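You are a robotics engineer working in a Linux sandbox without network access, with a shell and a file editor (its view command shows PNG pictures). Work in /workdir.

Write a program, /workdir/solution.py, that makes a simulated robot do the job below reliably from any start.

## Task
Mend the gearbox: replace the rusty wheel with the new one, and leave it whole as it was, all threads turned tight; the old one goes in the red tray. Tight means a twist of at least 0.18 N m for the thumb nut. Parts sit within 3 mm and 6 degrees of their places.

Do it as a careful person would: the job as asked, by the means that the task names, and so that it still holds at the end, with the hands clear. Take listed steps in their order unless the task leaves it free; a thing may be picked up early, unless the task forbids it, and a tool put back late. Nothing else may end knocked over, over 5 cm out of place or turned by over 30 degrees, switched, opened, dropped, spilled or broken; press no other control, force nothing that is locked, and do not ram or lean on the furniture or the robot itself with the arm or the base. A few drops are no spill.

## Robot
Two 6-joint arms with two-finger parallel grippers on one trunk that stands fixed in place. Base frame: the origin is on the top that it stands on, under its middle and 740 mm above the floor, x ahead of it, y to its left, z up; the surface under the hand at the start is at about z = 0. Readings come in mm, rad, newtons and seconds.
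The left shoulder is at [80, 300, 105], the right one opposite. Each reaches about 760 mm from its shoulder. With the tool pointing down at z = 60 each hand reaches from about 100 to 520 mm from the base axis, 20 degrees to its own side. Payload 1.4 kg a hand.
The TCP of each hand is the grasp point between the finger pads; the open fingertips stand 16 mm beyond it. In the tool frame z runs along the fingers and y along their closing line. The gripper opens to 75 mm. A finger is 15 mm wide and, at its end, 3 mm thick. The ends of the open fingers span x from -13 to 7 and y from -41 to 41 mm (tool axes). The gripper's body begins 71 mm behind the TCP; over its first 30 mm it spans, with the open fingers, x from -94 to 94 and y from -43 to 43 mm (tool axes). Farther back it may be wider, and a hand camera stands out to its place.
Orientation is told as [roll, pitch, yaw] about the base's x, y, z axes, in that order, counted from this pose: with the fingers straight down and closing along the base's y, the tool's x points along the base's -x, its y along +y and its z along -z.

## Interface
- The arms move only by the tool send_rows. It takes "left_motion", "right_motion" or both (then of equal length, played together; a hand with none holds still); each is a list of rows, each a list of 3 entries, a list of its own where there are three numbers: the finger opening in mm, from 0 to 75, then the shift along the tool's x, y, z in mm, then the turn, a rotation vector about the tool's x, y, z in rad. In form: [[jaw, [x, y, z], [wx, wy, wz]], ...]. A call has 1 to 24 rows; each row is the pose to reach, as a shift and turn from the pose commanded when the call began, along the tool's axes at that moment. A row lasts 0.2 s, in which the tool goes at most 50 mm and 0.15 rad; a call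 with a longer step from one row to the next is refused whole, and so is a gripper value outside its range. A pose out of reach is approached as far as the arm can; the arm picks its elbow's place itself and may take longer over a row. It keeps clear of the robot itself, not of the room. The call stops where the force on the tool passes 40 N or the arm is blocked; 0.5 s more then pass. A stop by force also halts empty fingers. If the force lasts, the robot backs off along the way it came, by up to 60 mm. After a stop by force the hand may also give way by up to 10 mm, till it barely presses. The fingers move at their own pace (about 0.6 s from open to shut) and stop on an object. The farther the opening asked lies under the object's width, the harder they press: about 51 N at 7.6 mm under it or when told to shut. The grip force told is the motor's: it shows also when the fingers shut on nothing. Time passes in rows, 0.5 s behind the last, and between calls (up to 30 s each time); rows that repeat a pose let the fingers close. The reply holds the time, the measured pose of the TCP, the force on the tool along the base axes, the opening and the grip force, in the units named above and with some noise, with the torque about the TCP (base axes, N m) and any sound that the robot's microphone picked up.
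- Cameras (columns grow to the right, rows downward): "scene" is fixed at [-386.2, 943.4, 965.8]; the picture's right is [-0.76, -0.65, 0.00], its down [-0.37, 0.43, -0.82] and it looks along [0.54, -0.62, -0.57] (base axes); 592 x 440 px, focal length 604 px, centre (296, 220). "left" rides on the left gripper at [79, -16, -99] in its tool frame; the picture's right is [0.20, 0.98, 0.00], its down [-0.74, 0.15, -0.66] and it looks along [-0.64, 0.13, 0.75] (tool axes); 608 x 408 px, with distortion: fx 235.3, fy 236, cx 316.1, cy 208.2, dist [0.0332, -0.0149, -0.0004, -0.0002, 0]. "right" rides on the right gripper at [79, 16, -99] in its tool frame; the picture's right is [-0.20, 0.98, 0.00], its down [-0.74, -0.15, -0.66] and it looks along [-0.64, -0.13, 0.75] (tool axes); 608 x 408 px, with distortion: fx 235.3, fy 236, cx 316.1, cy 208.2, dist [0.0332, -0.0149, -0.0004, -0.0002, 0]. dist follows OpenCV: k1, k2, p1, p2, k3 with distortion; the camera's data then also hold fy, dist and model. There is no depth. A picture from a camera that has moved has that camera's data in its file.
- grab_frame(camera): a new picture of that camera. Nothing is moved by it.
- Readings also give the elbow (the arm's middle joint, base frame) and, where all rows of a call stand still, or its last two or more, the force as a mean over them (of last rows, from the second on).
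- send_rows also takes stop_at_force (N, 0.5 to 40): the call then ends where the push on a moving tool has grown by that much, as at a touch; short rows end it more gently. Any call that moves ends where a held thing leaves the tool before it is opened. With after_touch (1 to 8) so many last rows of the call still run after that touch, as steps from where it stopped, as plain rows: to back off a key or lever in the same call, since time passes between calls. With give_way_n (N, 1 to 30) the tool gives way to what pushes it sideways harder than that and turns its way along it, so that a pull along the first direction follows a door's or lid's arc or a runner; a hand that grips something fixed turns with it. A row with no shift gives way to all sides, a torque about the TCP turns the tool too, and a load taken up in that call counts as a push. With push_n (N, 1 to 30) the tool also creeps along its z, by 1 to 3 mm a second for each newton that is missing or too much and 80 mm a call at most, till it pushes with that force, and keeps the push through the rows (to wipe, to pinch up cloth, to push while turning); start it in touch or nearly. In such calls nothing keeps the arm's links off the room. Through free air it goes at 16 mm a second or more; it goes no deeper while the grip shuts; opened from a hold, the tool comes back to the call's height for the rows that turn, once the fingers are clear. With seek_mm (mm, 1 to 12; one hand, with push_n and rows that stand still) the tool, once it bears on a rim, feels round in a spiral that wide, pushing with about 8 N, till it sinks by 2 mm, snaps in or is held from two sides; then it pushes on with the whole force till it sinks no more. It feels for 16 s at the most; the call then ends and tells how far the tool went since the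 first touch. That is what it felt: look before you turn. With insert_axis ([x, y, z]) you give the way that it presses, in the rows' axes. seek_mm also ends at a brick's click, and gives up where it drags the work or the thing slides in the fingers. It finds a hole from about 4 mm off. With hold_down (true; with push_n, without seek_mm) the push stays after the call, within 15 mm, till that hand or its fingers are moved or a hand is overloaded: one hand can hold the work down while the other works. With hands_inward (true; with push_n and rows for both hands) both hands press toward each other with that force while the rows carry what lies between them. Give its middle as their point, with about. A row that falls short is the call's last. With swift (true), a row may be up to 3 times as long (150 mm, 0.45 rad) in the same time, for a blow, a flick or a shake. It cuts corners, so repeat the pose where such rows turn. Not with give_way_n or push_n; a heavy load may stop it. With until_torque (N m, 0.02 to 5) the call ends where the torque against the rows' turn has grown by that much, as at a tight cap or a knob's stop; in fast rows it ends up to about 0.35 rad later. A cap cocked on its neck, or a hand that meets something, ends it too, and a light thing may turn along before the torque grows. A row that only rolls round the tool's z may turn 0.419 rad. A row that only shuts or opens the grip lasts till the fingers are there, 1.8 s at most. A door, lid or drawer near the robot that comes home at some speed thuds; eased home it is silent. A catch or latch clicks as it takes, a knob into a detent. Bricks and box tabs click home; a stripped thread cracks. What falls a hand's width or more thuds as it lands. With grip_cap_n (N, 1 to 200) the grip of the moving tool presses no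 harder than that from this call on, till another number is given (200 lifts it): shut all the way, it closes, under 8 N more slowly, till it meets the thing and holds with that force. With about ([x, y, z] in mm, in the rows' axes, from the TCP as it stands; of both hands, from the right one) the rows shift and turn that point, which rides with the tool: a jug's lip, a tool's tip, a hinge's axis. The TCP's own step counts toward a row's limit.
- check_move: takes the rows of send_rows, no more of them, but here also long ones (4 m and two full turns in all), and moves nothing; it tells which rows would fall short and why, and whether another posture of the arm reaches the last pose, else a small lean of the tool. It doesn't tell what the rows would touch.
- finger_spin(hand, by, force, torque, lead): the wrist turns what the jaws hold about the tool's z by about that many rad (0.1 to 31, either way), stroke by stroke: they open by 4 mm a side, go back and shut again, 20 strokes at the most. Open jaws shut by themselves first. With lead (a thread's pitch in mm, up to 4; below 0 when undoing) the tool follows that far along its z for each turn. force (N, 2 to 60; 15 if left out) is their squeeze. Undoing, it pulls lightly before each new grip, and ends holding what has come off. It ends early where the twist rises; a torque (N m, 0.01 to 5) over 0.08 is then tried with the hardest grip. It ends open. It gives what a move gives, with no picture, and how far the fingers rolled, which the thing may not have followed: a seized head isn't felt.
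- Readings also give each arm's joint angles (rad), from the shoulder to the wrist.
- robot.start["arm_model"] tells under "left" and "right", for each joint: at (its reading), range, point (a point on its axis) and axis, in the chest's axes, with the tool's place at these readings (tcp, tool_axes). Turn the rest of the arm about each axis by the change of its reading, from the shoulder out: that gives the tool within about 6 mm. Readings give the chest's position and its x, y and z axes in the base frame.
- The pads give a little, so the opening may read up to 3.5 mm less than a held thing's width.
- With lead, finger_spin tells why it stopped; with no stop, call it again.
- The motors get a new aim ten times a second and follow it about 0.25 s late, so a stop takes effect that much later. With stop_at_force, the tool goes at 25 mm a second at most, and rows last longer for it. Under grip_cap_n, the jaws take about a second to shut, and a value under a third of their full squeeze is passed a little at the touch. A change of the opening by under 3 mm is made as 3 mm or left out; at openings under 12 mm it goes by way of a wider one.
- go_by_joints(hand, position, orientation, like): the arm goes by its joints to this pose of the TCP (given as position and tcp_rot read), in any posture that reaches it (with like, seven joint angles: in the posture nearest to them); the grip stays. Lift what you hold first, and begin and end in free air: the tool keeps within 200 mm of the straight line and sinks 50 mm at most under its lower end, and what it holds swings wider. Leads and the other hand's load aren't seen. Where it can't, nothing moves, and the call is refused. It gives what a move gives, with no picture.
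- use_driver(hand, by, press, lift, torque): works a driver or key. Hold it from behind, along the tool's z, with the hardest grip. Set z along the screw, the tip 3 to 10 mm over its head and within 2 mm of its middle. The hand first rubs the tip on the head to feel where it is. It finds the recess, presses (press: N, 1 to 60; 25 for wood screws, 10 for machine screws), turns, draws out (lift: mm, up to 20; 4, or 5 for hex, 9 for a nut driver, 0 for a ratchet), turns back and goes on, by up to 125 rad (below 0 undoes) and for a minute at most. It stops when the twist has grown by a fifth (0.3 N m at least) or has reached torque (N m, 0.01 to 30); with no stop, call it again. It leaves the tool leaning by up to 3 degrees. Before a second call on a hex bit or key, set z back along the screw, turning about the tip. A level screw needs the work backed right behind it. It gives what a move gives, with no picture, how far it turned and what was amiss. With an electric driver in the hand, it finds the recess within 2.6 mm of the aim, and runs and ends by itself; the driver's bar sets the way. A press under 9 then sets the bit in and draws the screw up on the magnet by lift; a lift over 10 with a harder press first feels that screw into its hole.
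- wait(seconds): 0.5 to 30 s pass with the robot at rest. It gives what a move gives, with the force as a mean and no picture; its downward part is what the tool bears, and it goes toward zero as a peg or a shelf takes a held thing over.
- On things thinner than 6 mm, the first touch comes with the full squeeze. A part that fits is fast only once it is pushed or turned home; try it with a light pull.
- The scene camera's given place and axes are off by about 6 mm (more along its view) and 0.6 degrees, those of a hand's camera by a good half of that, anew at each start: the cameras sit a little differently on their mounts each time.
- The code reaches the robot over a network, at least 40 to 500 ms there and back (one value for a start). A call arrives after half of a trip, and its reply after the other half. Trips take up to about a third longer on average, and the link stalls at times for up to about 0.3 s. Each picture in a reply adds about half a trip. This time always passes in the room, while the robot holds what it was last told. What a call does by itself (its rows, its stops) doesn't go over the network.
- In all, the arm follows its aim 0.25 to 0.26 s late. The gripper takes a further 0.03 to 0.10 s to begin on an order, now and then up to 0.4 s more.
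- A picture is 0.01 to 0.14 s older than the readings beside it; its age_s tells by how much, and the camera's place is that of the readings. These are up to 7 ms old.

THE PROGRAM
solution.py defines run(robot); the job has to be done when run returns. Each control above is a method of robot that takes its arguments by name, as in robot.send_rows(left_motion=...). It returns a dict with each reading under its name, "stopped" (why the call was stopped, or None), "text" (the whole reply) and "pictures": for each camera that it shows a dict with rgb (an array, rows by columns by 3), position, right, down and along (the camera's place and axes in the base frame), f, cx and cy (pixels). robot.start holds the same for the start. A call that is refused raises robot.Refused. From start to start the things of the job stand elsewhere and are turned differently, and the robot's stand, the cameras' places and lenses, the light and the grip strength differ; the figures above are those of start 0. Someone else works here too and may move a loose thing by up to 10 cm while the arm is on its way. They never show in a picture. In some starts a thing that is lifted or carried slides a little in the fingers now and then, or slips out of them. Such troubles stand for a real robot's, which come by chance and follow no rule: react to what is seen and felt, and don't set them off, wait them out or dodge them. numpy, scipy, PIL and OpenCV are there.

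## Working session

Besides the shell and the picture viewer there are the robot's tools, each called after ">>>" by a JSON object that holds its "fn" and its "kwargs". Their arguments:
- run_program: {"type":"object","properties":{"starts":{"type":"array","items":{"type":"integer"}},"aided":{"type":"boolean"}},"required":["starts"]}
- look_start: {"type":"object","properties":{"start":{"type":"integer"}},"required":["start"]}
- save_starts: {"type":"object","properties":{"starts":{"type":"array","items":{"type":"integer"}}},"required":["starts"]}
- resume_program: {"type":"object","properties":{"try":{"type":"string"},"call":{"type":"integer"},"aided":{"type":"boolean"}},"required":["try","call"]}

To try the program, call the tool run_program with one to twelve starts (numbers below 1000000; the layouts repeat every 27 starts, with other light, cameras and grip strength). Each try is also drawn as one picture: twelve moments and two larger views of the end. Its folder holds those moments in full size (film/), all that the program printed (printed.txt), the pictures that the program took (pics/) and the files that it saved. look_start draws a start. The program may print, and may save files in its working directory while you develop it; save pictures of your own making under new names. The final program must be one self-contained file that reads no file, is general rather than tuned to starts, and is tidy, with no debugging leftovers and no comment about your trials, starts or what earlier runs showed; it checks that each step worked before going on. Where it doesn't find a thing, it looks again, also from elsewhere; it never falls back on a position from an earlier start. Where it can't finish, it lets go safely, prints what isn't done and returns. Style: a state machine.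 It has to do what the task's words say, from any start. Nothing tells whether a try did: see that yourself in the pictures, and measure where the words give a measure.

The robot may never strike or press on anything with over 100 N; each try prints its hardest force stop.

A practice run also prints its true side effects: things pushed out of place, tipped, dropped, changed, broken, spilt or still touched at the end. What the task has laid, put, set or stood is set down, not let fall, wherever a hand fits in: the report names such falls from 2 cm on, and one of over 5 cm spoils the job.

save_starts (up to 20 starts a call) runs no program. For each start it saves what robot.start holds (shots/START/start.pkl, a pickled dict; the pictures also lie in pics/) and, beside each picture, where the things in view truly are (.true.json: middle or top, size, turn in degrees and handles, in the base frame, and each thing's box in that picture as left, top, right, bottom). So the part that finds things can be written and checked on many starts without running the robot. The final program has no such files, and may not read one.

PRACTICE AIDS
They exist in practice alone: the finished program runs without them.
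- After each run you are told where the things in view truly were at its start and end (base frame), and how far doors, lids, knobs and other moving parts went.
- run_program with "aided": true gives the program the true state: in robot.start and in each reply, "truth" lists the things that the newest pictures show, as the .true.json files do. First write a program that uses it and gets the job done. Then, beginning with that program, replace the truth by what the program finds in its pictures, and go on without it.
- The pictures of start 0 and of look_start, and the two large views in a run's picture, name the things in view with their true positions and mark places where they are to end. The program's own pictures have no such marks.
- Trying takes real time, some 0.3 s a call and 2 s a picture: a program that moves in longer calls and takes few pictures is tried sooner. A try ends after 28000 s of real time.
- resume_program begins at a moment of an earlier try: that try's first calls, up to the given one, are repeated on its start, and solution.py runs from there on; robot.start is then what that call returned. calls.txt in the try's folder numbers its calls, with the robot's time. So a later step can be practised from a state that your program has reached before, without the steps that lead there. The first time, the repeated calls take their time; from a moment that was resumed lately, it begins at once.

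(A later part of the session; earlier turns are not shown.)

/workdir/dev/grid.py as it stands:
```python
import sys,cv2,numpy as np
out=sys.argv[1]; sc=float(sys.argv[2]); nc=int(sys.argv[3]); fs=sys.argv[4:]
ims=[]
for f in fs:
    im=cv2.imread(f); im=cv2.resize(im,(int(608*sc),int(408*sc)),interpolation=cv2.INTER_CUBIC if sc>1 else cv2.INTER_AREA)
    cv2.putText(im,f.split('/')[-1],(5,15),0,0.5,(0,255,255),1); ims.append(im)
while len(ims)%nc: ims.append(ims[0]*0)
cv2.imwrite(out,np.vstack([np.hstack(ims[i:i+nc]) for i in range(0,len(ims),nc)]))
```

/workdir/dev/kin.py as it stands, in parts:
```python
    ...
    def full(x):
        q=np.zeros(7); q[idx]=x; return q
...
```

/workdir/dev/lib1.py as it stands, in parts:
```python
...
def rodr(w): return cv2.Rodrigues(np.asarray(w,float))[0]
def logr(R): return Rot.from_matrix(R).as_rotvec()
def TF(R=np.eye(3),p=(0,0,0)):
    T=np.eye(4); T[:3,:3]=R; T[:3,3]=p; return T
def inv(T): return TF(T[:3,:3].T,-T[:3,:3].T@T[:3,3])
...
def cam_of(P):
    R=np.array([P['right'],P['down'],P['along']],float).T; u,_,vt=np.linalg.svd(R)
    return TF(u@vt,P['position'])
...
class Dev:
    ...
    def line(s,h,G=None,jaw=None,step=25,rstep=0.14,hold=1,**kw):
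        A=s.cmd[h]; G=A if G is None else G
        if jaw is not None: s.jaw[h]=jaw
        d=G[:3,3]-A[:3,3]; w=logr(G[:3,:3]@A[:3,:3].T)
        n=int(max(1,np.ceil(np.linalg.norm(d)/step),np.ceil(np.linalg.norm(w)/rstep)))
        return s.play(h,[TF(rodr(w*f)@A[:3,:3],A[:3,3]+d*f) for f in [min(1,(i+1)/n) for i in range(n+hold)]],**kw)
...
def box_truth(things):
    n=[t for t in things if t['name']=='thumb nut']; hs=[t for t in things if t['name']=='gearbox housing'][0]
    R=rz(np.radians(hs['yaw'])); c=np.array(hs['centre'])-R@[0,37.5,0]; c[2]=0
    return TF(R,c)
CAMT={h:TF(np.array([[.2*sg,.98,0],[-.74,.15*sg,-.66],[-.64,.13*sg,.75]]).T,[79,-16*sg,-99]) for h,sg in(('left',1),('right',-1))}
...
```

>>> {"fn": "run_program", "kwargs": {"starts": [26], "aided": true}}

```text
start 26: the program ran to its end; ended at 91 s after 83 calls; force stops 0; side effects: none; picture: runs/006_start26/film.png
truly, at the start (base frame, mm): gearbox housing middle [249.0, 3.0, 29.0], turned -94.0 degrees; new wheel middle [236.0, 227.0, 17.0], turned 77.0 degrees; gear cover middle [203.0, 7.0, 53.0], turned -94.0 degrees; thumb nut middle [217.0, 80.0, 55.0], turned -94.0 degrees; thumb nut middle [206.0, -68.0, 55.0], turned -94.0 degrees; crank middle [259.0, -19.0, 76.0], turned -79.0 degrees; rusty wheel middle [213.0, 27.0, 45.0], turned -94.0 degrees; scrap top [342.0, -356.0, 4.0], turned -103.0 degrees; green parts tray middle [361.0, 266.0, 6.0], turned -112.0 degrees; red tray middle [342.0, -356.0, 16.0], turned -103.0 degrees; opener leaflet middle [594.0, 356.0, 133.0], turned -87.0 degrees; yellow t-shirt middle [568.0, -33.0, 38.0], its own corners (two of the hem, then the upper outer ends) [[653.0, -44.0, 2.0], [563.0, -60.0, 2.0], [550.0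, 67.0, 1.0], [625.0, -108.0, 2.0]], the middle of its top edge [479.0, 27.0, 1.0], 17% lying open
truly, at the end (base frame, mm): gearbox housing middle [249.0, 3.0, 29.0], turned -94.0 degrees; new wheel middle [236.0, 227.0, 17.0], turned 77.0 degrees; gear cover middle [203.0, 7.0, 53.0], turned -94.0 degrees; thumb nut middle [217.0, 80.0, 55.0], turned -94.0 degrees; thumb nut middle [206.0, -68.0, 55.0], turned -94.0 degrees; crank middle [259.0, -19.0, 76.0], turned -79.0 degrees; rusty wheel middle [213.0, 27.0, 45.0], turned -94.0 degrees; scrap top [342.0, -356.0, 4.0], turned -103.0 degrees; red tray middle [342.0, -356.0, 16.0], turned -103.0 degrees; green parts tray middle [361.0, 266.0, 6.0], turned -112.0 degrees; opener leaflet middle [594.0, 356.0, 133.0], turned -87.0 degrees; yellow t-shirt middle [568.0, -33.0, 38.0], its own corners (two of the hem, then the upper outer ends) [[653.0, -44.0, 2.0], [563.0, -60.0, 2.0], [550.0, 67.0, 1.0], [625.0, -108.0, 2.0]], the middle of its top edge [479.0, 27.0, 1.0], 17% lying open
err [ 0.17  0.48 -0.53] F [3.4, -3.7, 2.3] M [0.03, 0.09, -0.05] jaw 74.5 0.1 stop None 
 left t 40.6 pos [250.1  46.  142.6] err [-1.39  0.59 -0.63] rerr [ 0.14 -0.2  -0.44] F [-2.7, 1.2, -1.2] M [0.03, -0.01, 0.01] jaw 74.5 0.1 stop None 
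 left t 42.5 pos [203.9  45.8 149.3] err [0.61 0.23 0.08] rerr [0.04 0.54 0.15] F [1.8, -1.3, 1.5] M [0.01, 0.02, -0.03] jaw 74.5 0.0 stop None 
 right t 64.1 pos [156.6   4.6 139. ] err [0.65 0.04 0.76] rerr [ 0.22  0.1  -0.34] F [-0.1, 0.6, 0.9] M [-0.01, 0.01, -0.05] jaw 75.0 0.1 stop None 
 right t 67.0 pos [241.  -22.8 149.6] err [ 0.46  0.66 -1.02] rerr [-0.18 -0.06  0.23] F [-2.7, -1.4, -1.8] M [-0.02, -0.04, -0.01] jaw 75.0 0.1 stop None 
 right t 69.1 pos [166.5 -47.4 178.5] err [0.52 1.18 0.55] rerr [-0.05  0.3  -0.2 ] F [0.6, 2.5, 1.5] M [0.03, 0.05, 0.09] jaw 75.0 0.0 stop None 
 right t 70.6 pos [180.4 -39.1 149.6] err [-0.16  0.11  0.22] rerr [-0.04 -0.3   0.64] F [-0.5, 1.2, 1.2] M [-0.05, -0.03, 0.02] jaw 75.0 0.1 stop None 
 right t 72.8 pos [197.4 -51.3 152.7] err [ 0.07 -0.53  0.43] rerr [-0.3  -0.09  0.4 ] F [0.8, 4.1, 2.2] M [-0.01, -0.04, 0.01] jaw 75.0 0.1 stop None 
 right t 74.3 pos [215.7 -42.6 154.3] err [-0.03 -0.92 -0.26] rerr [ 0.18  0.23 -0.06] F [-0.9, -2.0, -1.8] M [0.02, 0.05, 0.01] jaw 75.0 0.0 stop None 
 right t 75.8 pos [200.9 -36.3 147.3] err [0.09 0.22 0.15] rerr [-0.31 -0.07  0.33] F [0.4, 0.5, 1.1] M [-0.05, -0.03, 0.03] jaw 75.0 0.1 stop None 
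 right t 77.5 pos [193.5  19.7 137.2] err [ 0.48 -0.41 -0.13] rerr [0.33 0.17 0.27] F [-0.1, -3.4, -2.2] M [0.05, 0.01, 0.06] jaw 75.0 0.1 stop None 
 right t 79.0 pos [200.2  17.3 147.5] err [-0.4   0.52 -2.56] rerr [-0.54 -0.05  0.31] F [-0.7, -1.1, -1.5] M [0.04, -0.07, 0.02] jaw 75.0 0.0 stop None 
 right t 81.0 pos [224.6 -56.5 140.7] err [-0.31  1.24 -0.84] rerr [-0.59 -0.13  0.59] F [4.4, 3.8, 3.0] M [-0.01, 0.03, 0.03] jaw 75.0 0.1 stop None 
 right t 82.5 pos [179.8 -32.4 165.4] err [ 1.08  0.38 -0.48] rerr [-0.13  0.36  0.04] F [2.8, 1.1, 1.4] M [-0.01, 0.03, 0.01] jaw 75.0 0.0 stop None 
 right t 85.1 pos [225.  -12.6 153.8] err [ 0.01  0.01 -0.2 ] rerr [ 0.07 -0.39  0.34] F [3.6, 2.4, 1.7] M [0.0, -0.03, 0.05] jaw 75.0 0.0 stop None 
 right t 87.0 pos [219.7 -35.7 174.4] err [-0.69  1.51 -0.41] rerr [-0.05  0.16  0.34] F [1.4, 1.6, 0.5] M [0.01, 0.03, 0.04] jaw 75.0 0.1 stop None 
 right t 88.5 pos [218.3 -14.9 139.5] err [ 0.27 -0.7   0.1 ] rerr [0.03 0.25 0.25] F [1.3, 1.7, 1.1] M [-0.04, 0.02, 0.01] jaw 75.0 0.0 stop None
```

```bash
cd /workdir; P=runs/006_start26/pics; ls $P/*.png | tr '\n' ' '; python3 dev/grid.py pics/m.png 0.8 4 $(ls $P/*_left.png | tail -n +5 | head -16);  python3 dev/grid.py pics/m2.png 0.8 4 $(ls $P/*_right.png | tail -n +5 | head -16)
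```

```text
runs/006_start26/pics/000_left.png runs/006_start26/pics/000_right.png runs/006_start26/pics/000_scene.png runs/006_start26/pics/003_left.png runs/006_start26/pics/006_left.png runs/006_start26/pics/008_left.png runs/006_start26/pics/010_left.png runs/006_start26/pics/013_left.png runs/006_start26/pics/017_left.png runs/006_start26/pics/019_left.png runs/006_start26/pics/021_left.png runs/006_start26/pics/024_left.png runs/006_start26/pics/026_left.png runs/006_start26/pics/028_left.png runs/006_start26/pics/031_left.png runs/006_start26/pics/033_left.png runs/006_start26/pics/035_left.png runs/006_start26/pics/038_left.png runs/006_start26/pics/040_left.png runs/006_start26/pics/042_left.png runs/006_start26/pics/045_left.png runs/006_start26/pics/047_left.png runs/006_start26/pics/052_right.png runs/006_start26/pics/054_right.png runs/006_start26/pics/057_right.png runs/006_start26/pics/059_right.png runs/006_start26/pics/061_right.png runs/006_start26/pics/067_right.png runs/006_start26/pics/069_right.png runs/006_start26/pics/072_right.png runs/006_start26/pics/074_right.png runs/006_start26/pics/076_right.png runs/006_start26/pics/079_right.png runs/006_start26/pics/081_right.png runs/006_start26/pics/083_right.png runs/006_start26/pics/085_right.png runs/006_start26/pics/088_right.png runs/006_start26/pics/090_right.png runs/006_start26/pics/092_right.png runs/006_start26/pics/095_right.png runs/006_start26/pics/097_right.png 
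```

View /workdir/pics/m.png

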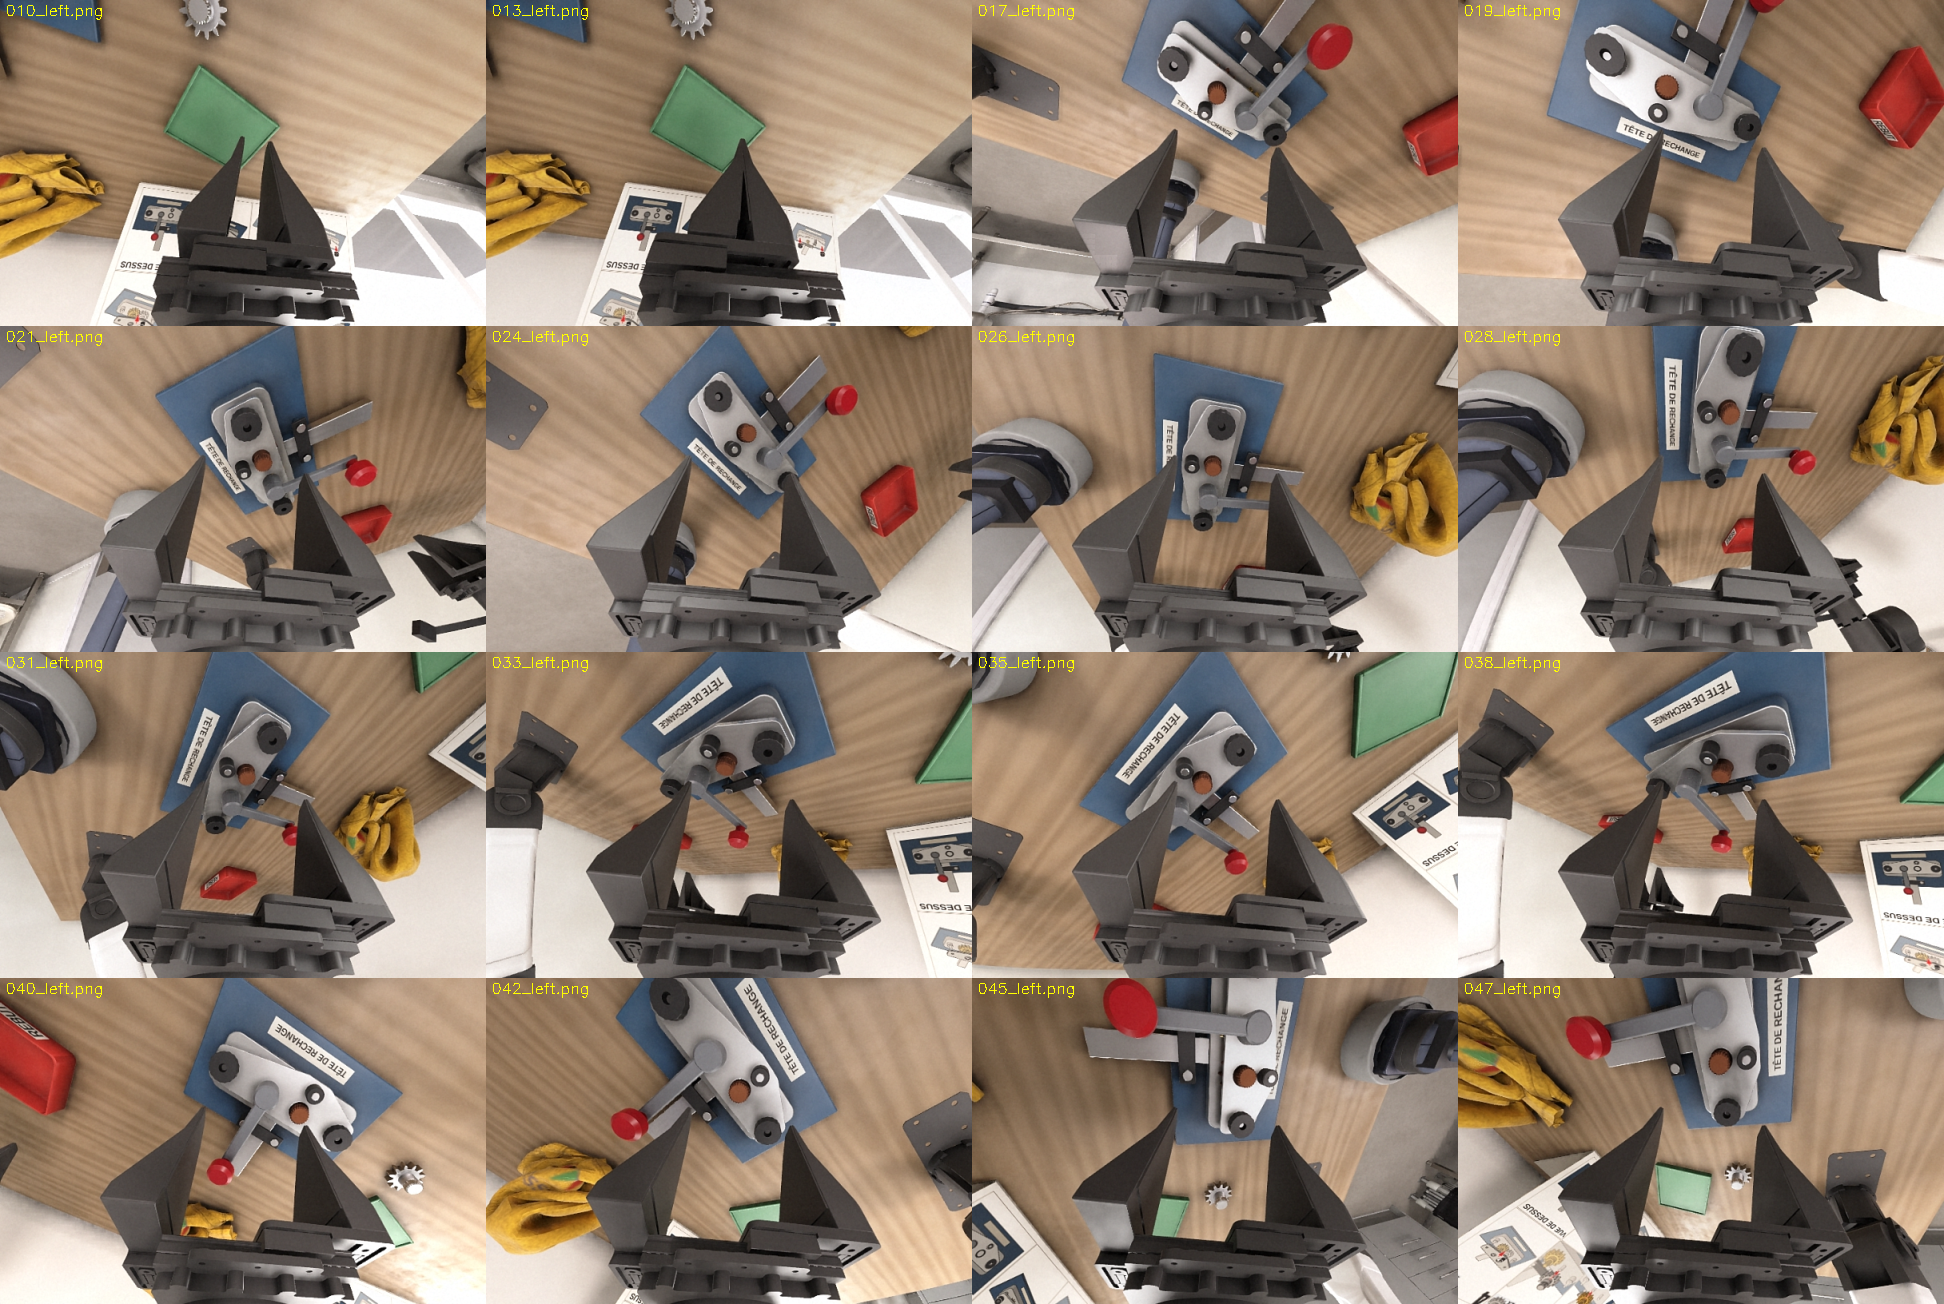

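```bash
cd /workdir; cat > dev/crop.py <<'E'
import sys,cv2,numpy as np
# out scale ncol file:x0,y0,x1,y1 ...
out=sys.argv[1]; sc=float(sys.argv[2]); nc=int(sys.argv[3]); ims=[]
for a in sys.argv[4:]:
    f,b=a.split(':'); x0,y0,x1,y1=map(int,b.split(','))
    im=cv2.imread(f)[y0:y1,x0:x1]; im=(255*(im/255.)**0.75).astype(np.uint8)
    im=cv2.resize(im,None,fx=sc,fy=sc,interpolation=cv2.INTER_CUBIC)
    for x in range((x0//20+1)*20,x1,20): cv2.putText(im,str(x),(int((x-x0+.5)*sc)-10,12),0,0.4,(0,255,255),1); cv2.line(im,(int((x-x0+.5)*sc),14),(int((x-x0+.5)*sc),20),(0,255,255))
    for y in range((y0//20+1)*20,y1,20): cv2.putText(im,str(y),(8,int((y-y0+.5)*sc)+4),0,0.4,(0,255,255),1); cv2.line(im,(0,int((y-y0+.5)*sc)),(6,int((y-y0+.5)*sc)),(0,255,255))
    ims.append(im)
H=max(i.shape[0] for i in ims); W=max(i.shape[1] for i in ims)
ims=[np.pad(i,((0,H-i.shape[0]),(0,W-i.shape[1]),(0,0))) for i in ims]
while len(ims)%nc: ims.append(ims[0]*0)
cv2.imwrite(out,np.vstack([np.hstack(ims[i:i+nc]) for i in range(0,len(ims),nc)]))
E
P=runs/006_start26/pics; python3 dev/crop.py pics/m.png 3 2 $P/017_left.png:180,0,490,210 $P/019_left.png:100,0,410,230 $P/038_left.png:170,0,480,250 $P/045_left.png:130,0,440,220
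```

```text
(no output)
```

View /workdir/pics/m.png

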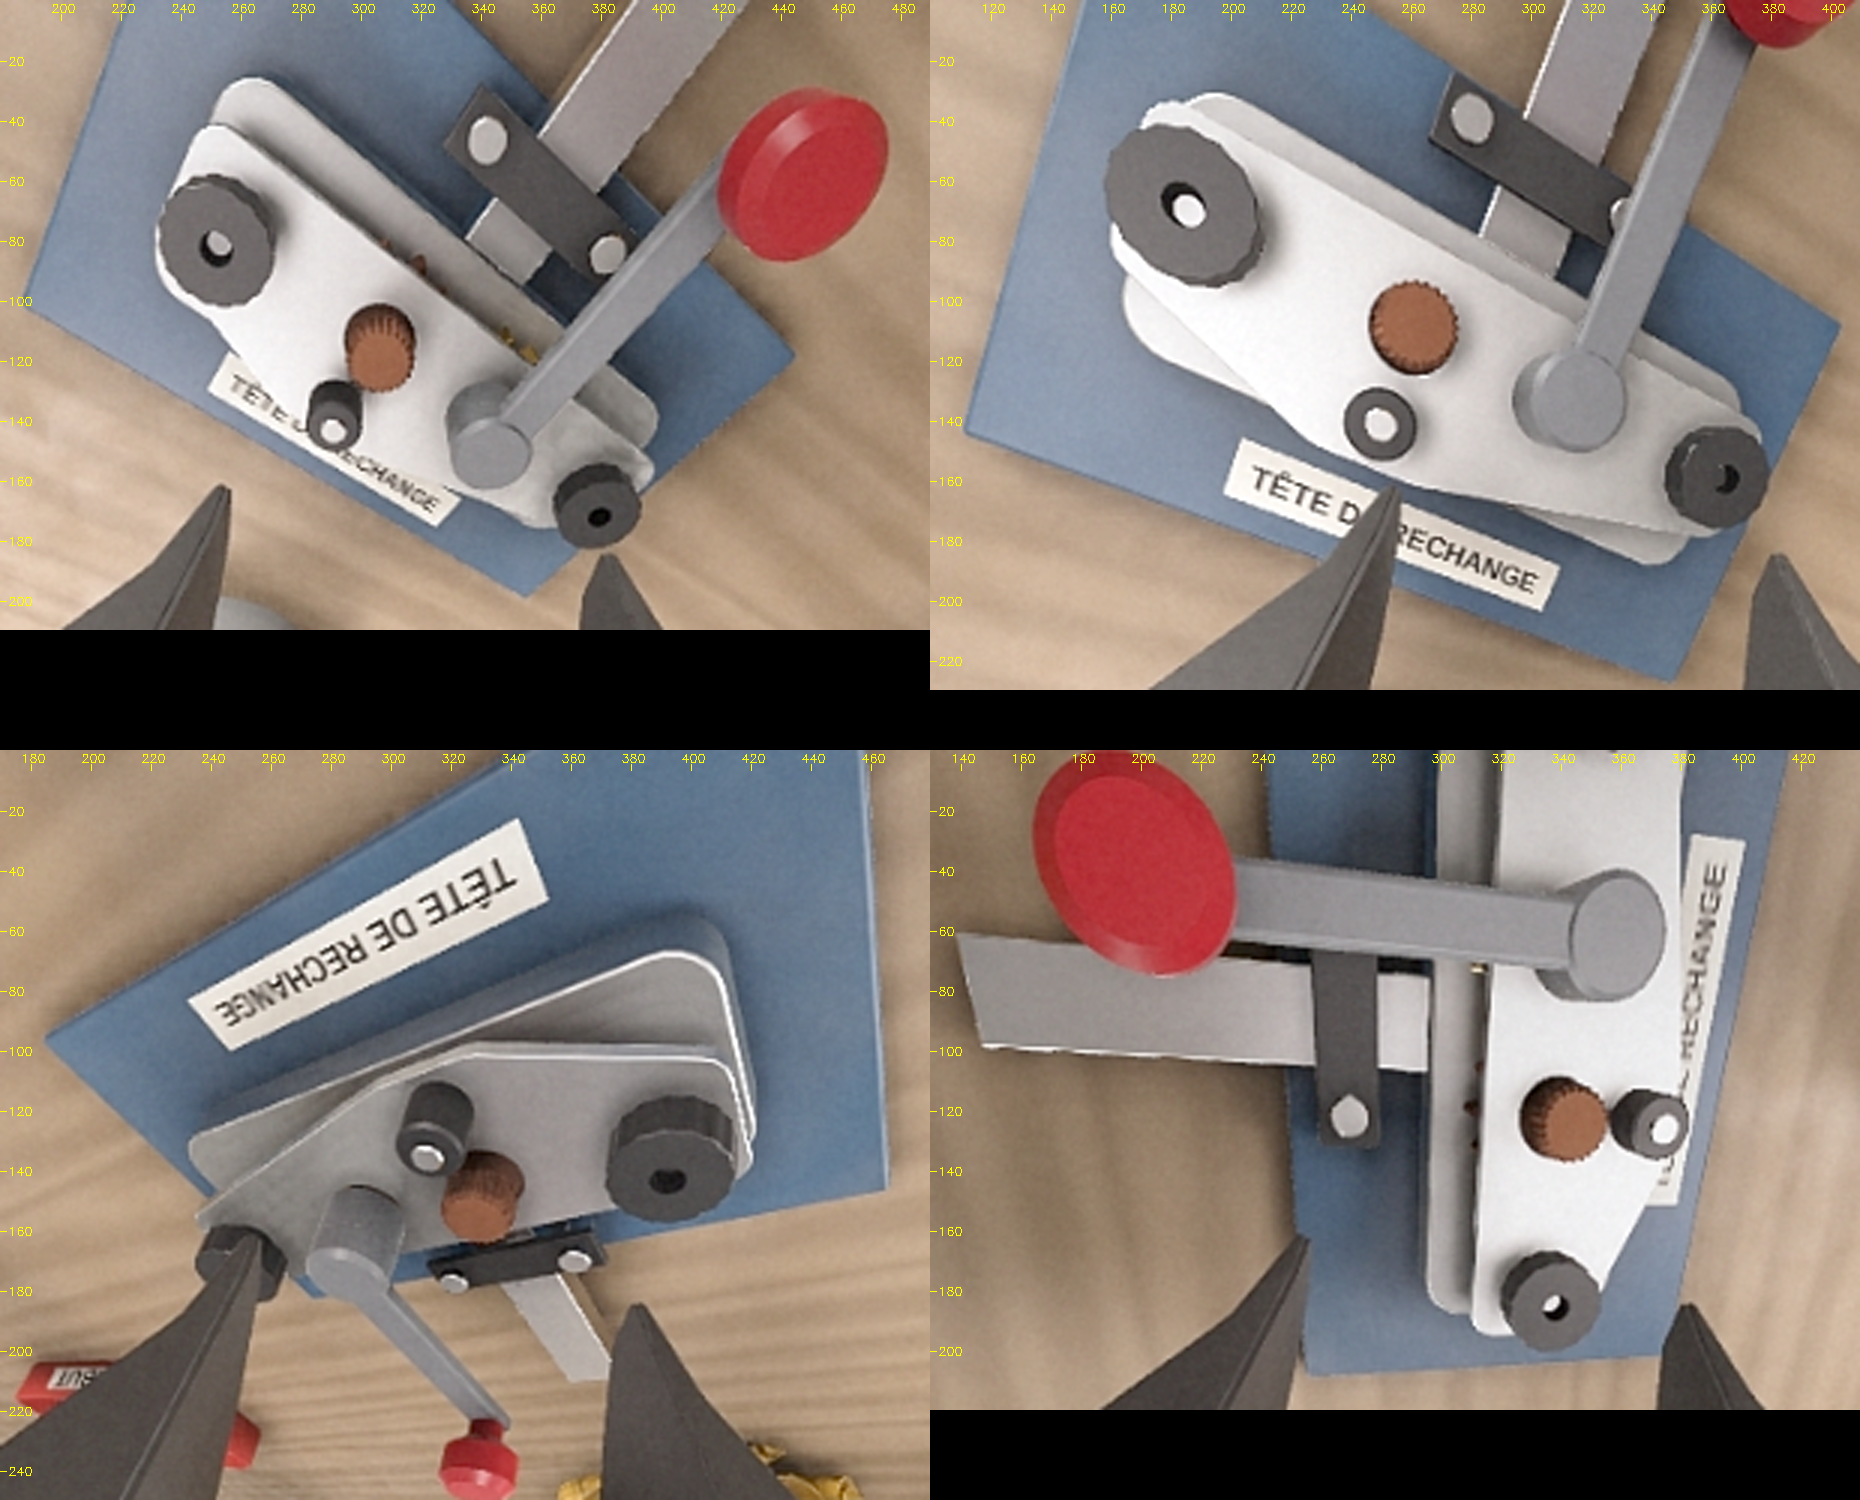

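```bash
cd /workdir; P=runs/006_start26/pics; sed -i 's/\*\*0.75/**float(__import__("os").environ.get("GAM",0.75))/' dev/crop.py; GAM=0.55 python3 dev/crop.py pics/m.png 2.6 2 $P/026_left.png:110,140,510,408 $P/003_left.png:110,140,510,408 $P/008_left.png:130,140,530,408 $P/052_right.png:110,140,510,408 
```

```text
(no output)
```

View /workdir/pics/m.png

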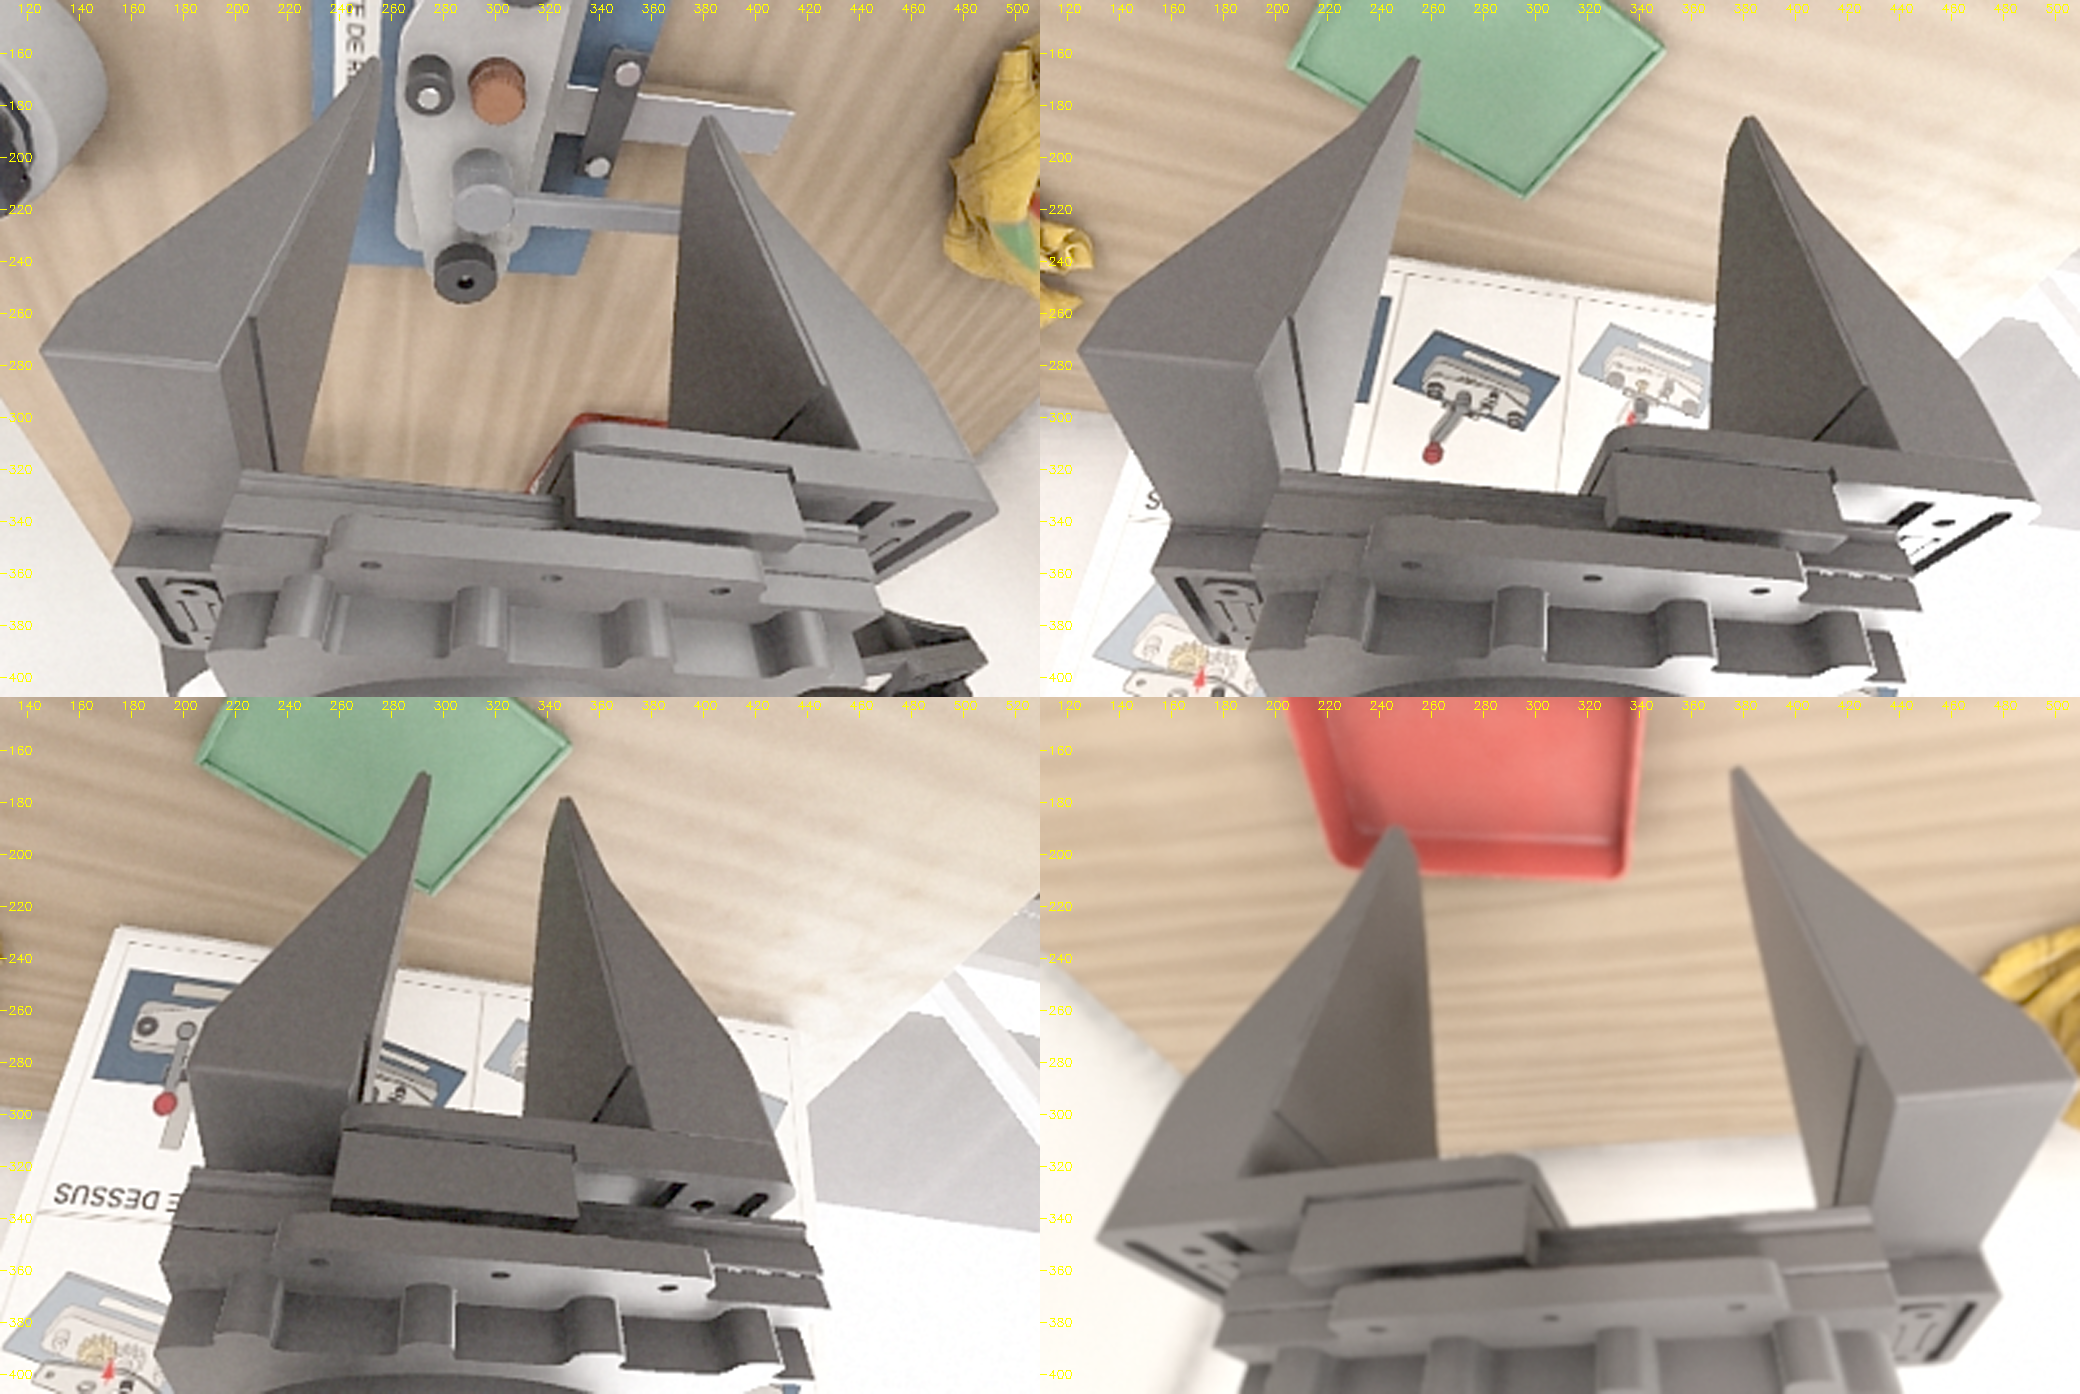

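```bash
cd /workdir; cat > dev/ba0.py <<'E'
import sys; sys.path.insert(0,'dev')
from lib1 import *
import glob,json
from scipy.optimize import least_squares
K=np.array([[235.3,0,316.1],[0,236,208.2],[0,0,1]]); dist=np.array([0.0332,-0.0149,-0.0004,-0.0002,0])
def proj(Tco,P): return cv2.projectPoints(np.array(P,float).reshape(-1,3),logr(Tco[:3,:3]),Tco[:3,3].copy(),K,dist)[0].reshape(-1,2)
org={'017':(180,0,0,0),'019':(100,0,930,0),'038':(170,0,0,750),'045':(130,0,930,750)}
obs={'017':dict(A=(25,308),B=(527,596),C=(794,356),nL=(216,247),nR=(600,515),hub=(381,362),knob=(334,430),ch=(498,456),red=(815,178),sL=(487,139),sR=(607,255),l3=(208,388),l4=(438,527),k1=(444,148),k2=(483,85),b1=(467,238),b2=(527,283)),
'019':dict(A=(965,432),B=(1672,682),C=(1840,326),nL=(1184,205),nR=(1727,478),hub=(1413,328),knob=(1381,424),ch=(1579,403),sL=(1472,119),l1=(1241,438),l3=(1224,493),l4=(1543,611),l2=(1560,567),k1=(1429,143),k2=(1452,74),b1=(1480,236),b2=(1557,279)),
'038':dict(B=(46,1040),D=(885,1187),nL=(668,1180),hub=(478,1213),knob=(427,1157),ch=(347,1274),red=(479,1482),sL=(574,1260),sR=(453,1282),l1=(549,900),l3=(518,818),l4=(188,1000),l2=(231,1051),e1=(569,1380)),
'045':dict(D=(1305,1375),nL=(1555,1305),hub=(1569,1127),knob=(1664,1129),ch=(1618,930),red=(1145,872),sL=(1349,1117),l2=(1690,835),l4=(1745,841),l3=(1676,1206),e1=(981,1046),e2=(957,933),b1=(1427,1072),b2=(1428,977))}
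P0=dict(A=(-120,-75,5),B=(120,-75,5),C=(120,75,5),D=(-120,75,5),nL=(-74,0,63.5),nR=(74,0,63),hub=(-21,0,62),knob=(-21,-25,65),ch=(21,0,72),red=(21,95,103),sL=(-25,60,35),sR=(25,60,35),l1=(-55,-52,5),l2=(55,-52,5),l3=(-55,-68,5),l4=(55,-68,5),k1=(-32,52,30),k2=(-32,68,30),b1=(-12,30,25),b2=(12,30,25),e1=(-12,150,25),e2=(12,150,25))
fix={'nL':(1,1,1),'nR':(1,1,1),'hub':(1,1,1),'A':(1,1,0),'B':(1,1,0),'C':(1,0,0),'D':(1,0,0),'red':(0,0,1)}
names=list(P0); ims=list(obs)
G=box_truth(json.load(open('shots/26/pics/000_scene.true.json'))['things'])
T0=[inv(cam_of(json.load(open(f'runs/006_start26/pics/{i}_left.json'))))@G for i in ims]
def f(x):
    P=dict(zip(names,x[24:].reshape(-1,3))); r=[]
    for k,i in enumerate(ims):
        T=T0[k]@TF(rodr(x[6*k:6*k+3]),x[6*k+3:6*k+6]); o=org[i]
        for n,(a,b) in obs[i].items(): r+=list(proj(T,P[n])[0]-[(a-o[2]+.5)/3-.5+o[0],(b-o[3]+.5)/3-.5+o[1]])
    for n in names: r+=list((P[n]-P0[n])*(np.array(fix.get(n,(0,0,0)))*3+0.01))
    r+=[3*(P['A'][2]-P[k][2]) for k in ['B','C','D','l1','l2','l3','l4']]
    return np.array(r)
s=least_squares(f,np.r_[np.zeros(24),np.ravel([P0[n] for n in names])],loss='soft_l1')
print(np.std(s.fun))
for n,p in zip(names,s.x[24:].reshape(-1,3)): print(n,p)
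Ts={}
for k,i in enumerate(ims):
    T=T0[k]@TF(rodr(s.x[6*k:6*k+3]),s.x[6*k+3:6*k+6]); Ts[i]=T
    rd=G@inv(T0[k])@inv(CAMT['left']); tr=G@inv(T)@inv(CAMT['left'])
    print(i,tr[:3,3]-rd[:3,3],np.degrees(logr(tr[:3,:3]@rd[:3,:3].T)))
out=[]
for i,z in(('019',46),('038',46),('019',28),('038',28)):
    u,v=np.meshgrid(np.arange(-110,110,.25),np.arange(70,-60,-.25)); uv=proj(Ts[i],np.c_[u.ravel(),v.ravel(),np.full(u.size,z)]).astype(np.float32)
    im=cv2.remap(cv2.imread(f'runs/006_start26/pics/{i}_left.png'),uv[:,0].reshape(u.shape),uv[:,1].reshape(u.shape),cv2.INTER_CUBIC)
    for a in range(-100,110,10):
        for b in range(-50,70,10): cv2.circle(im,((a+110)*4,(70-b)*4),3 if a%50==0 and b%50==0 else 1,(0,0,255),-1)
    out.append(im)
cv2.imwrite('pics/m.png',np.vstack([np.hstack(out[:2]),np.hstack(out[2:])]))
E
python3 dev/ba0.py
```

```text
1.159230786775115
A [-119.96  -75.     11.07]
B [119.94 -74.96  11.  ]
C [119.97  73.55  11.07]
D [-120.02   75.96   11.06]
nL [-74.05   0.12  63.51]
nR [74.17 -0.02 63.11]
hub [-21.04  -0.13  61.89]
knob [-20.58 -26.37  64.23]
ch [23.62 -0.2  73.53]
red [ 21.03  97.59 102.98]
sL [-24.6   58.8   32.68]
sR [25.17 57.84 34.19]
l1 [-55.32 -47.48  11.1 ]
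l2 [ 56.5  -47.28  11.1 ]
l3 [-55.34 -65.88  11.05]
l4 [ 56.9  -65.82  11.1 ]
k1 [-32.66  49.25  27.73]
k2 [-32.95  66.91  28.88]
b1 [-11.77  35.06  26.27]
b2 [13.23 35.61 25.49]
e1 [-11.18 149.07  32.  ]
e2 [ 12.65 150.86  25.29]
017 [ 5.1  16.47 -0.08] [4.34 0.31 3.95]
019 [ 8.54 15.14 -2.53] [ 3.42 -0.74  3.88]
038 [-4.8  12.91 -1.33] [2.8  1.15 3.79]
045 [8.67 5.85 1.91] [3.07 2.61 4.11]
```

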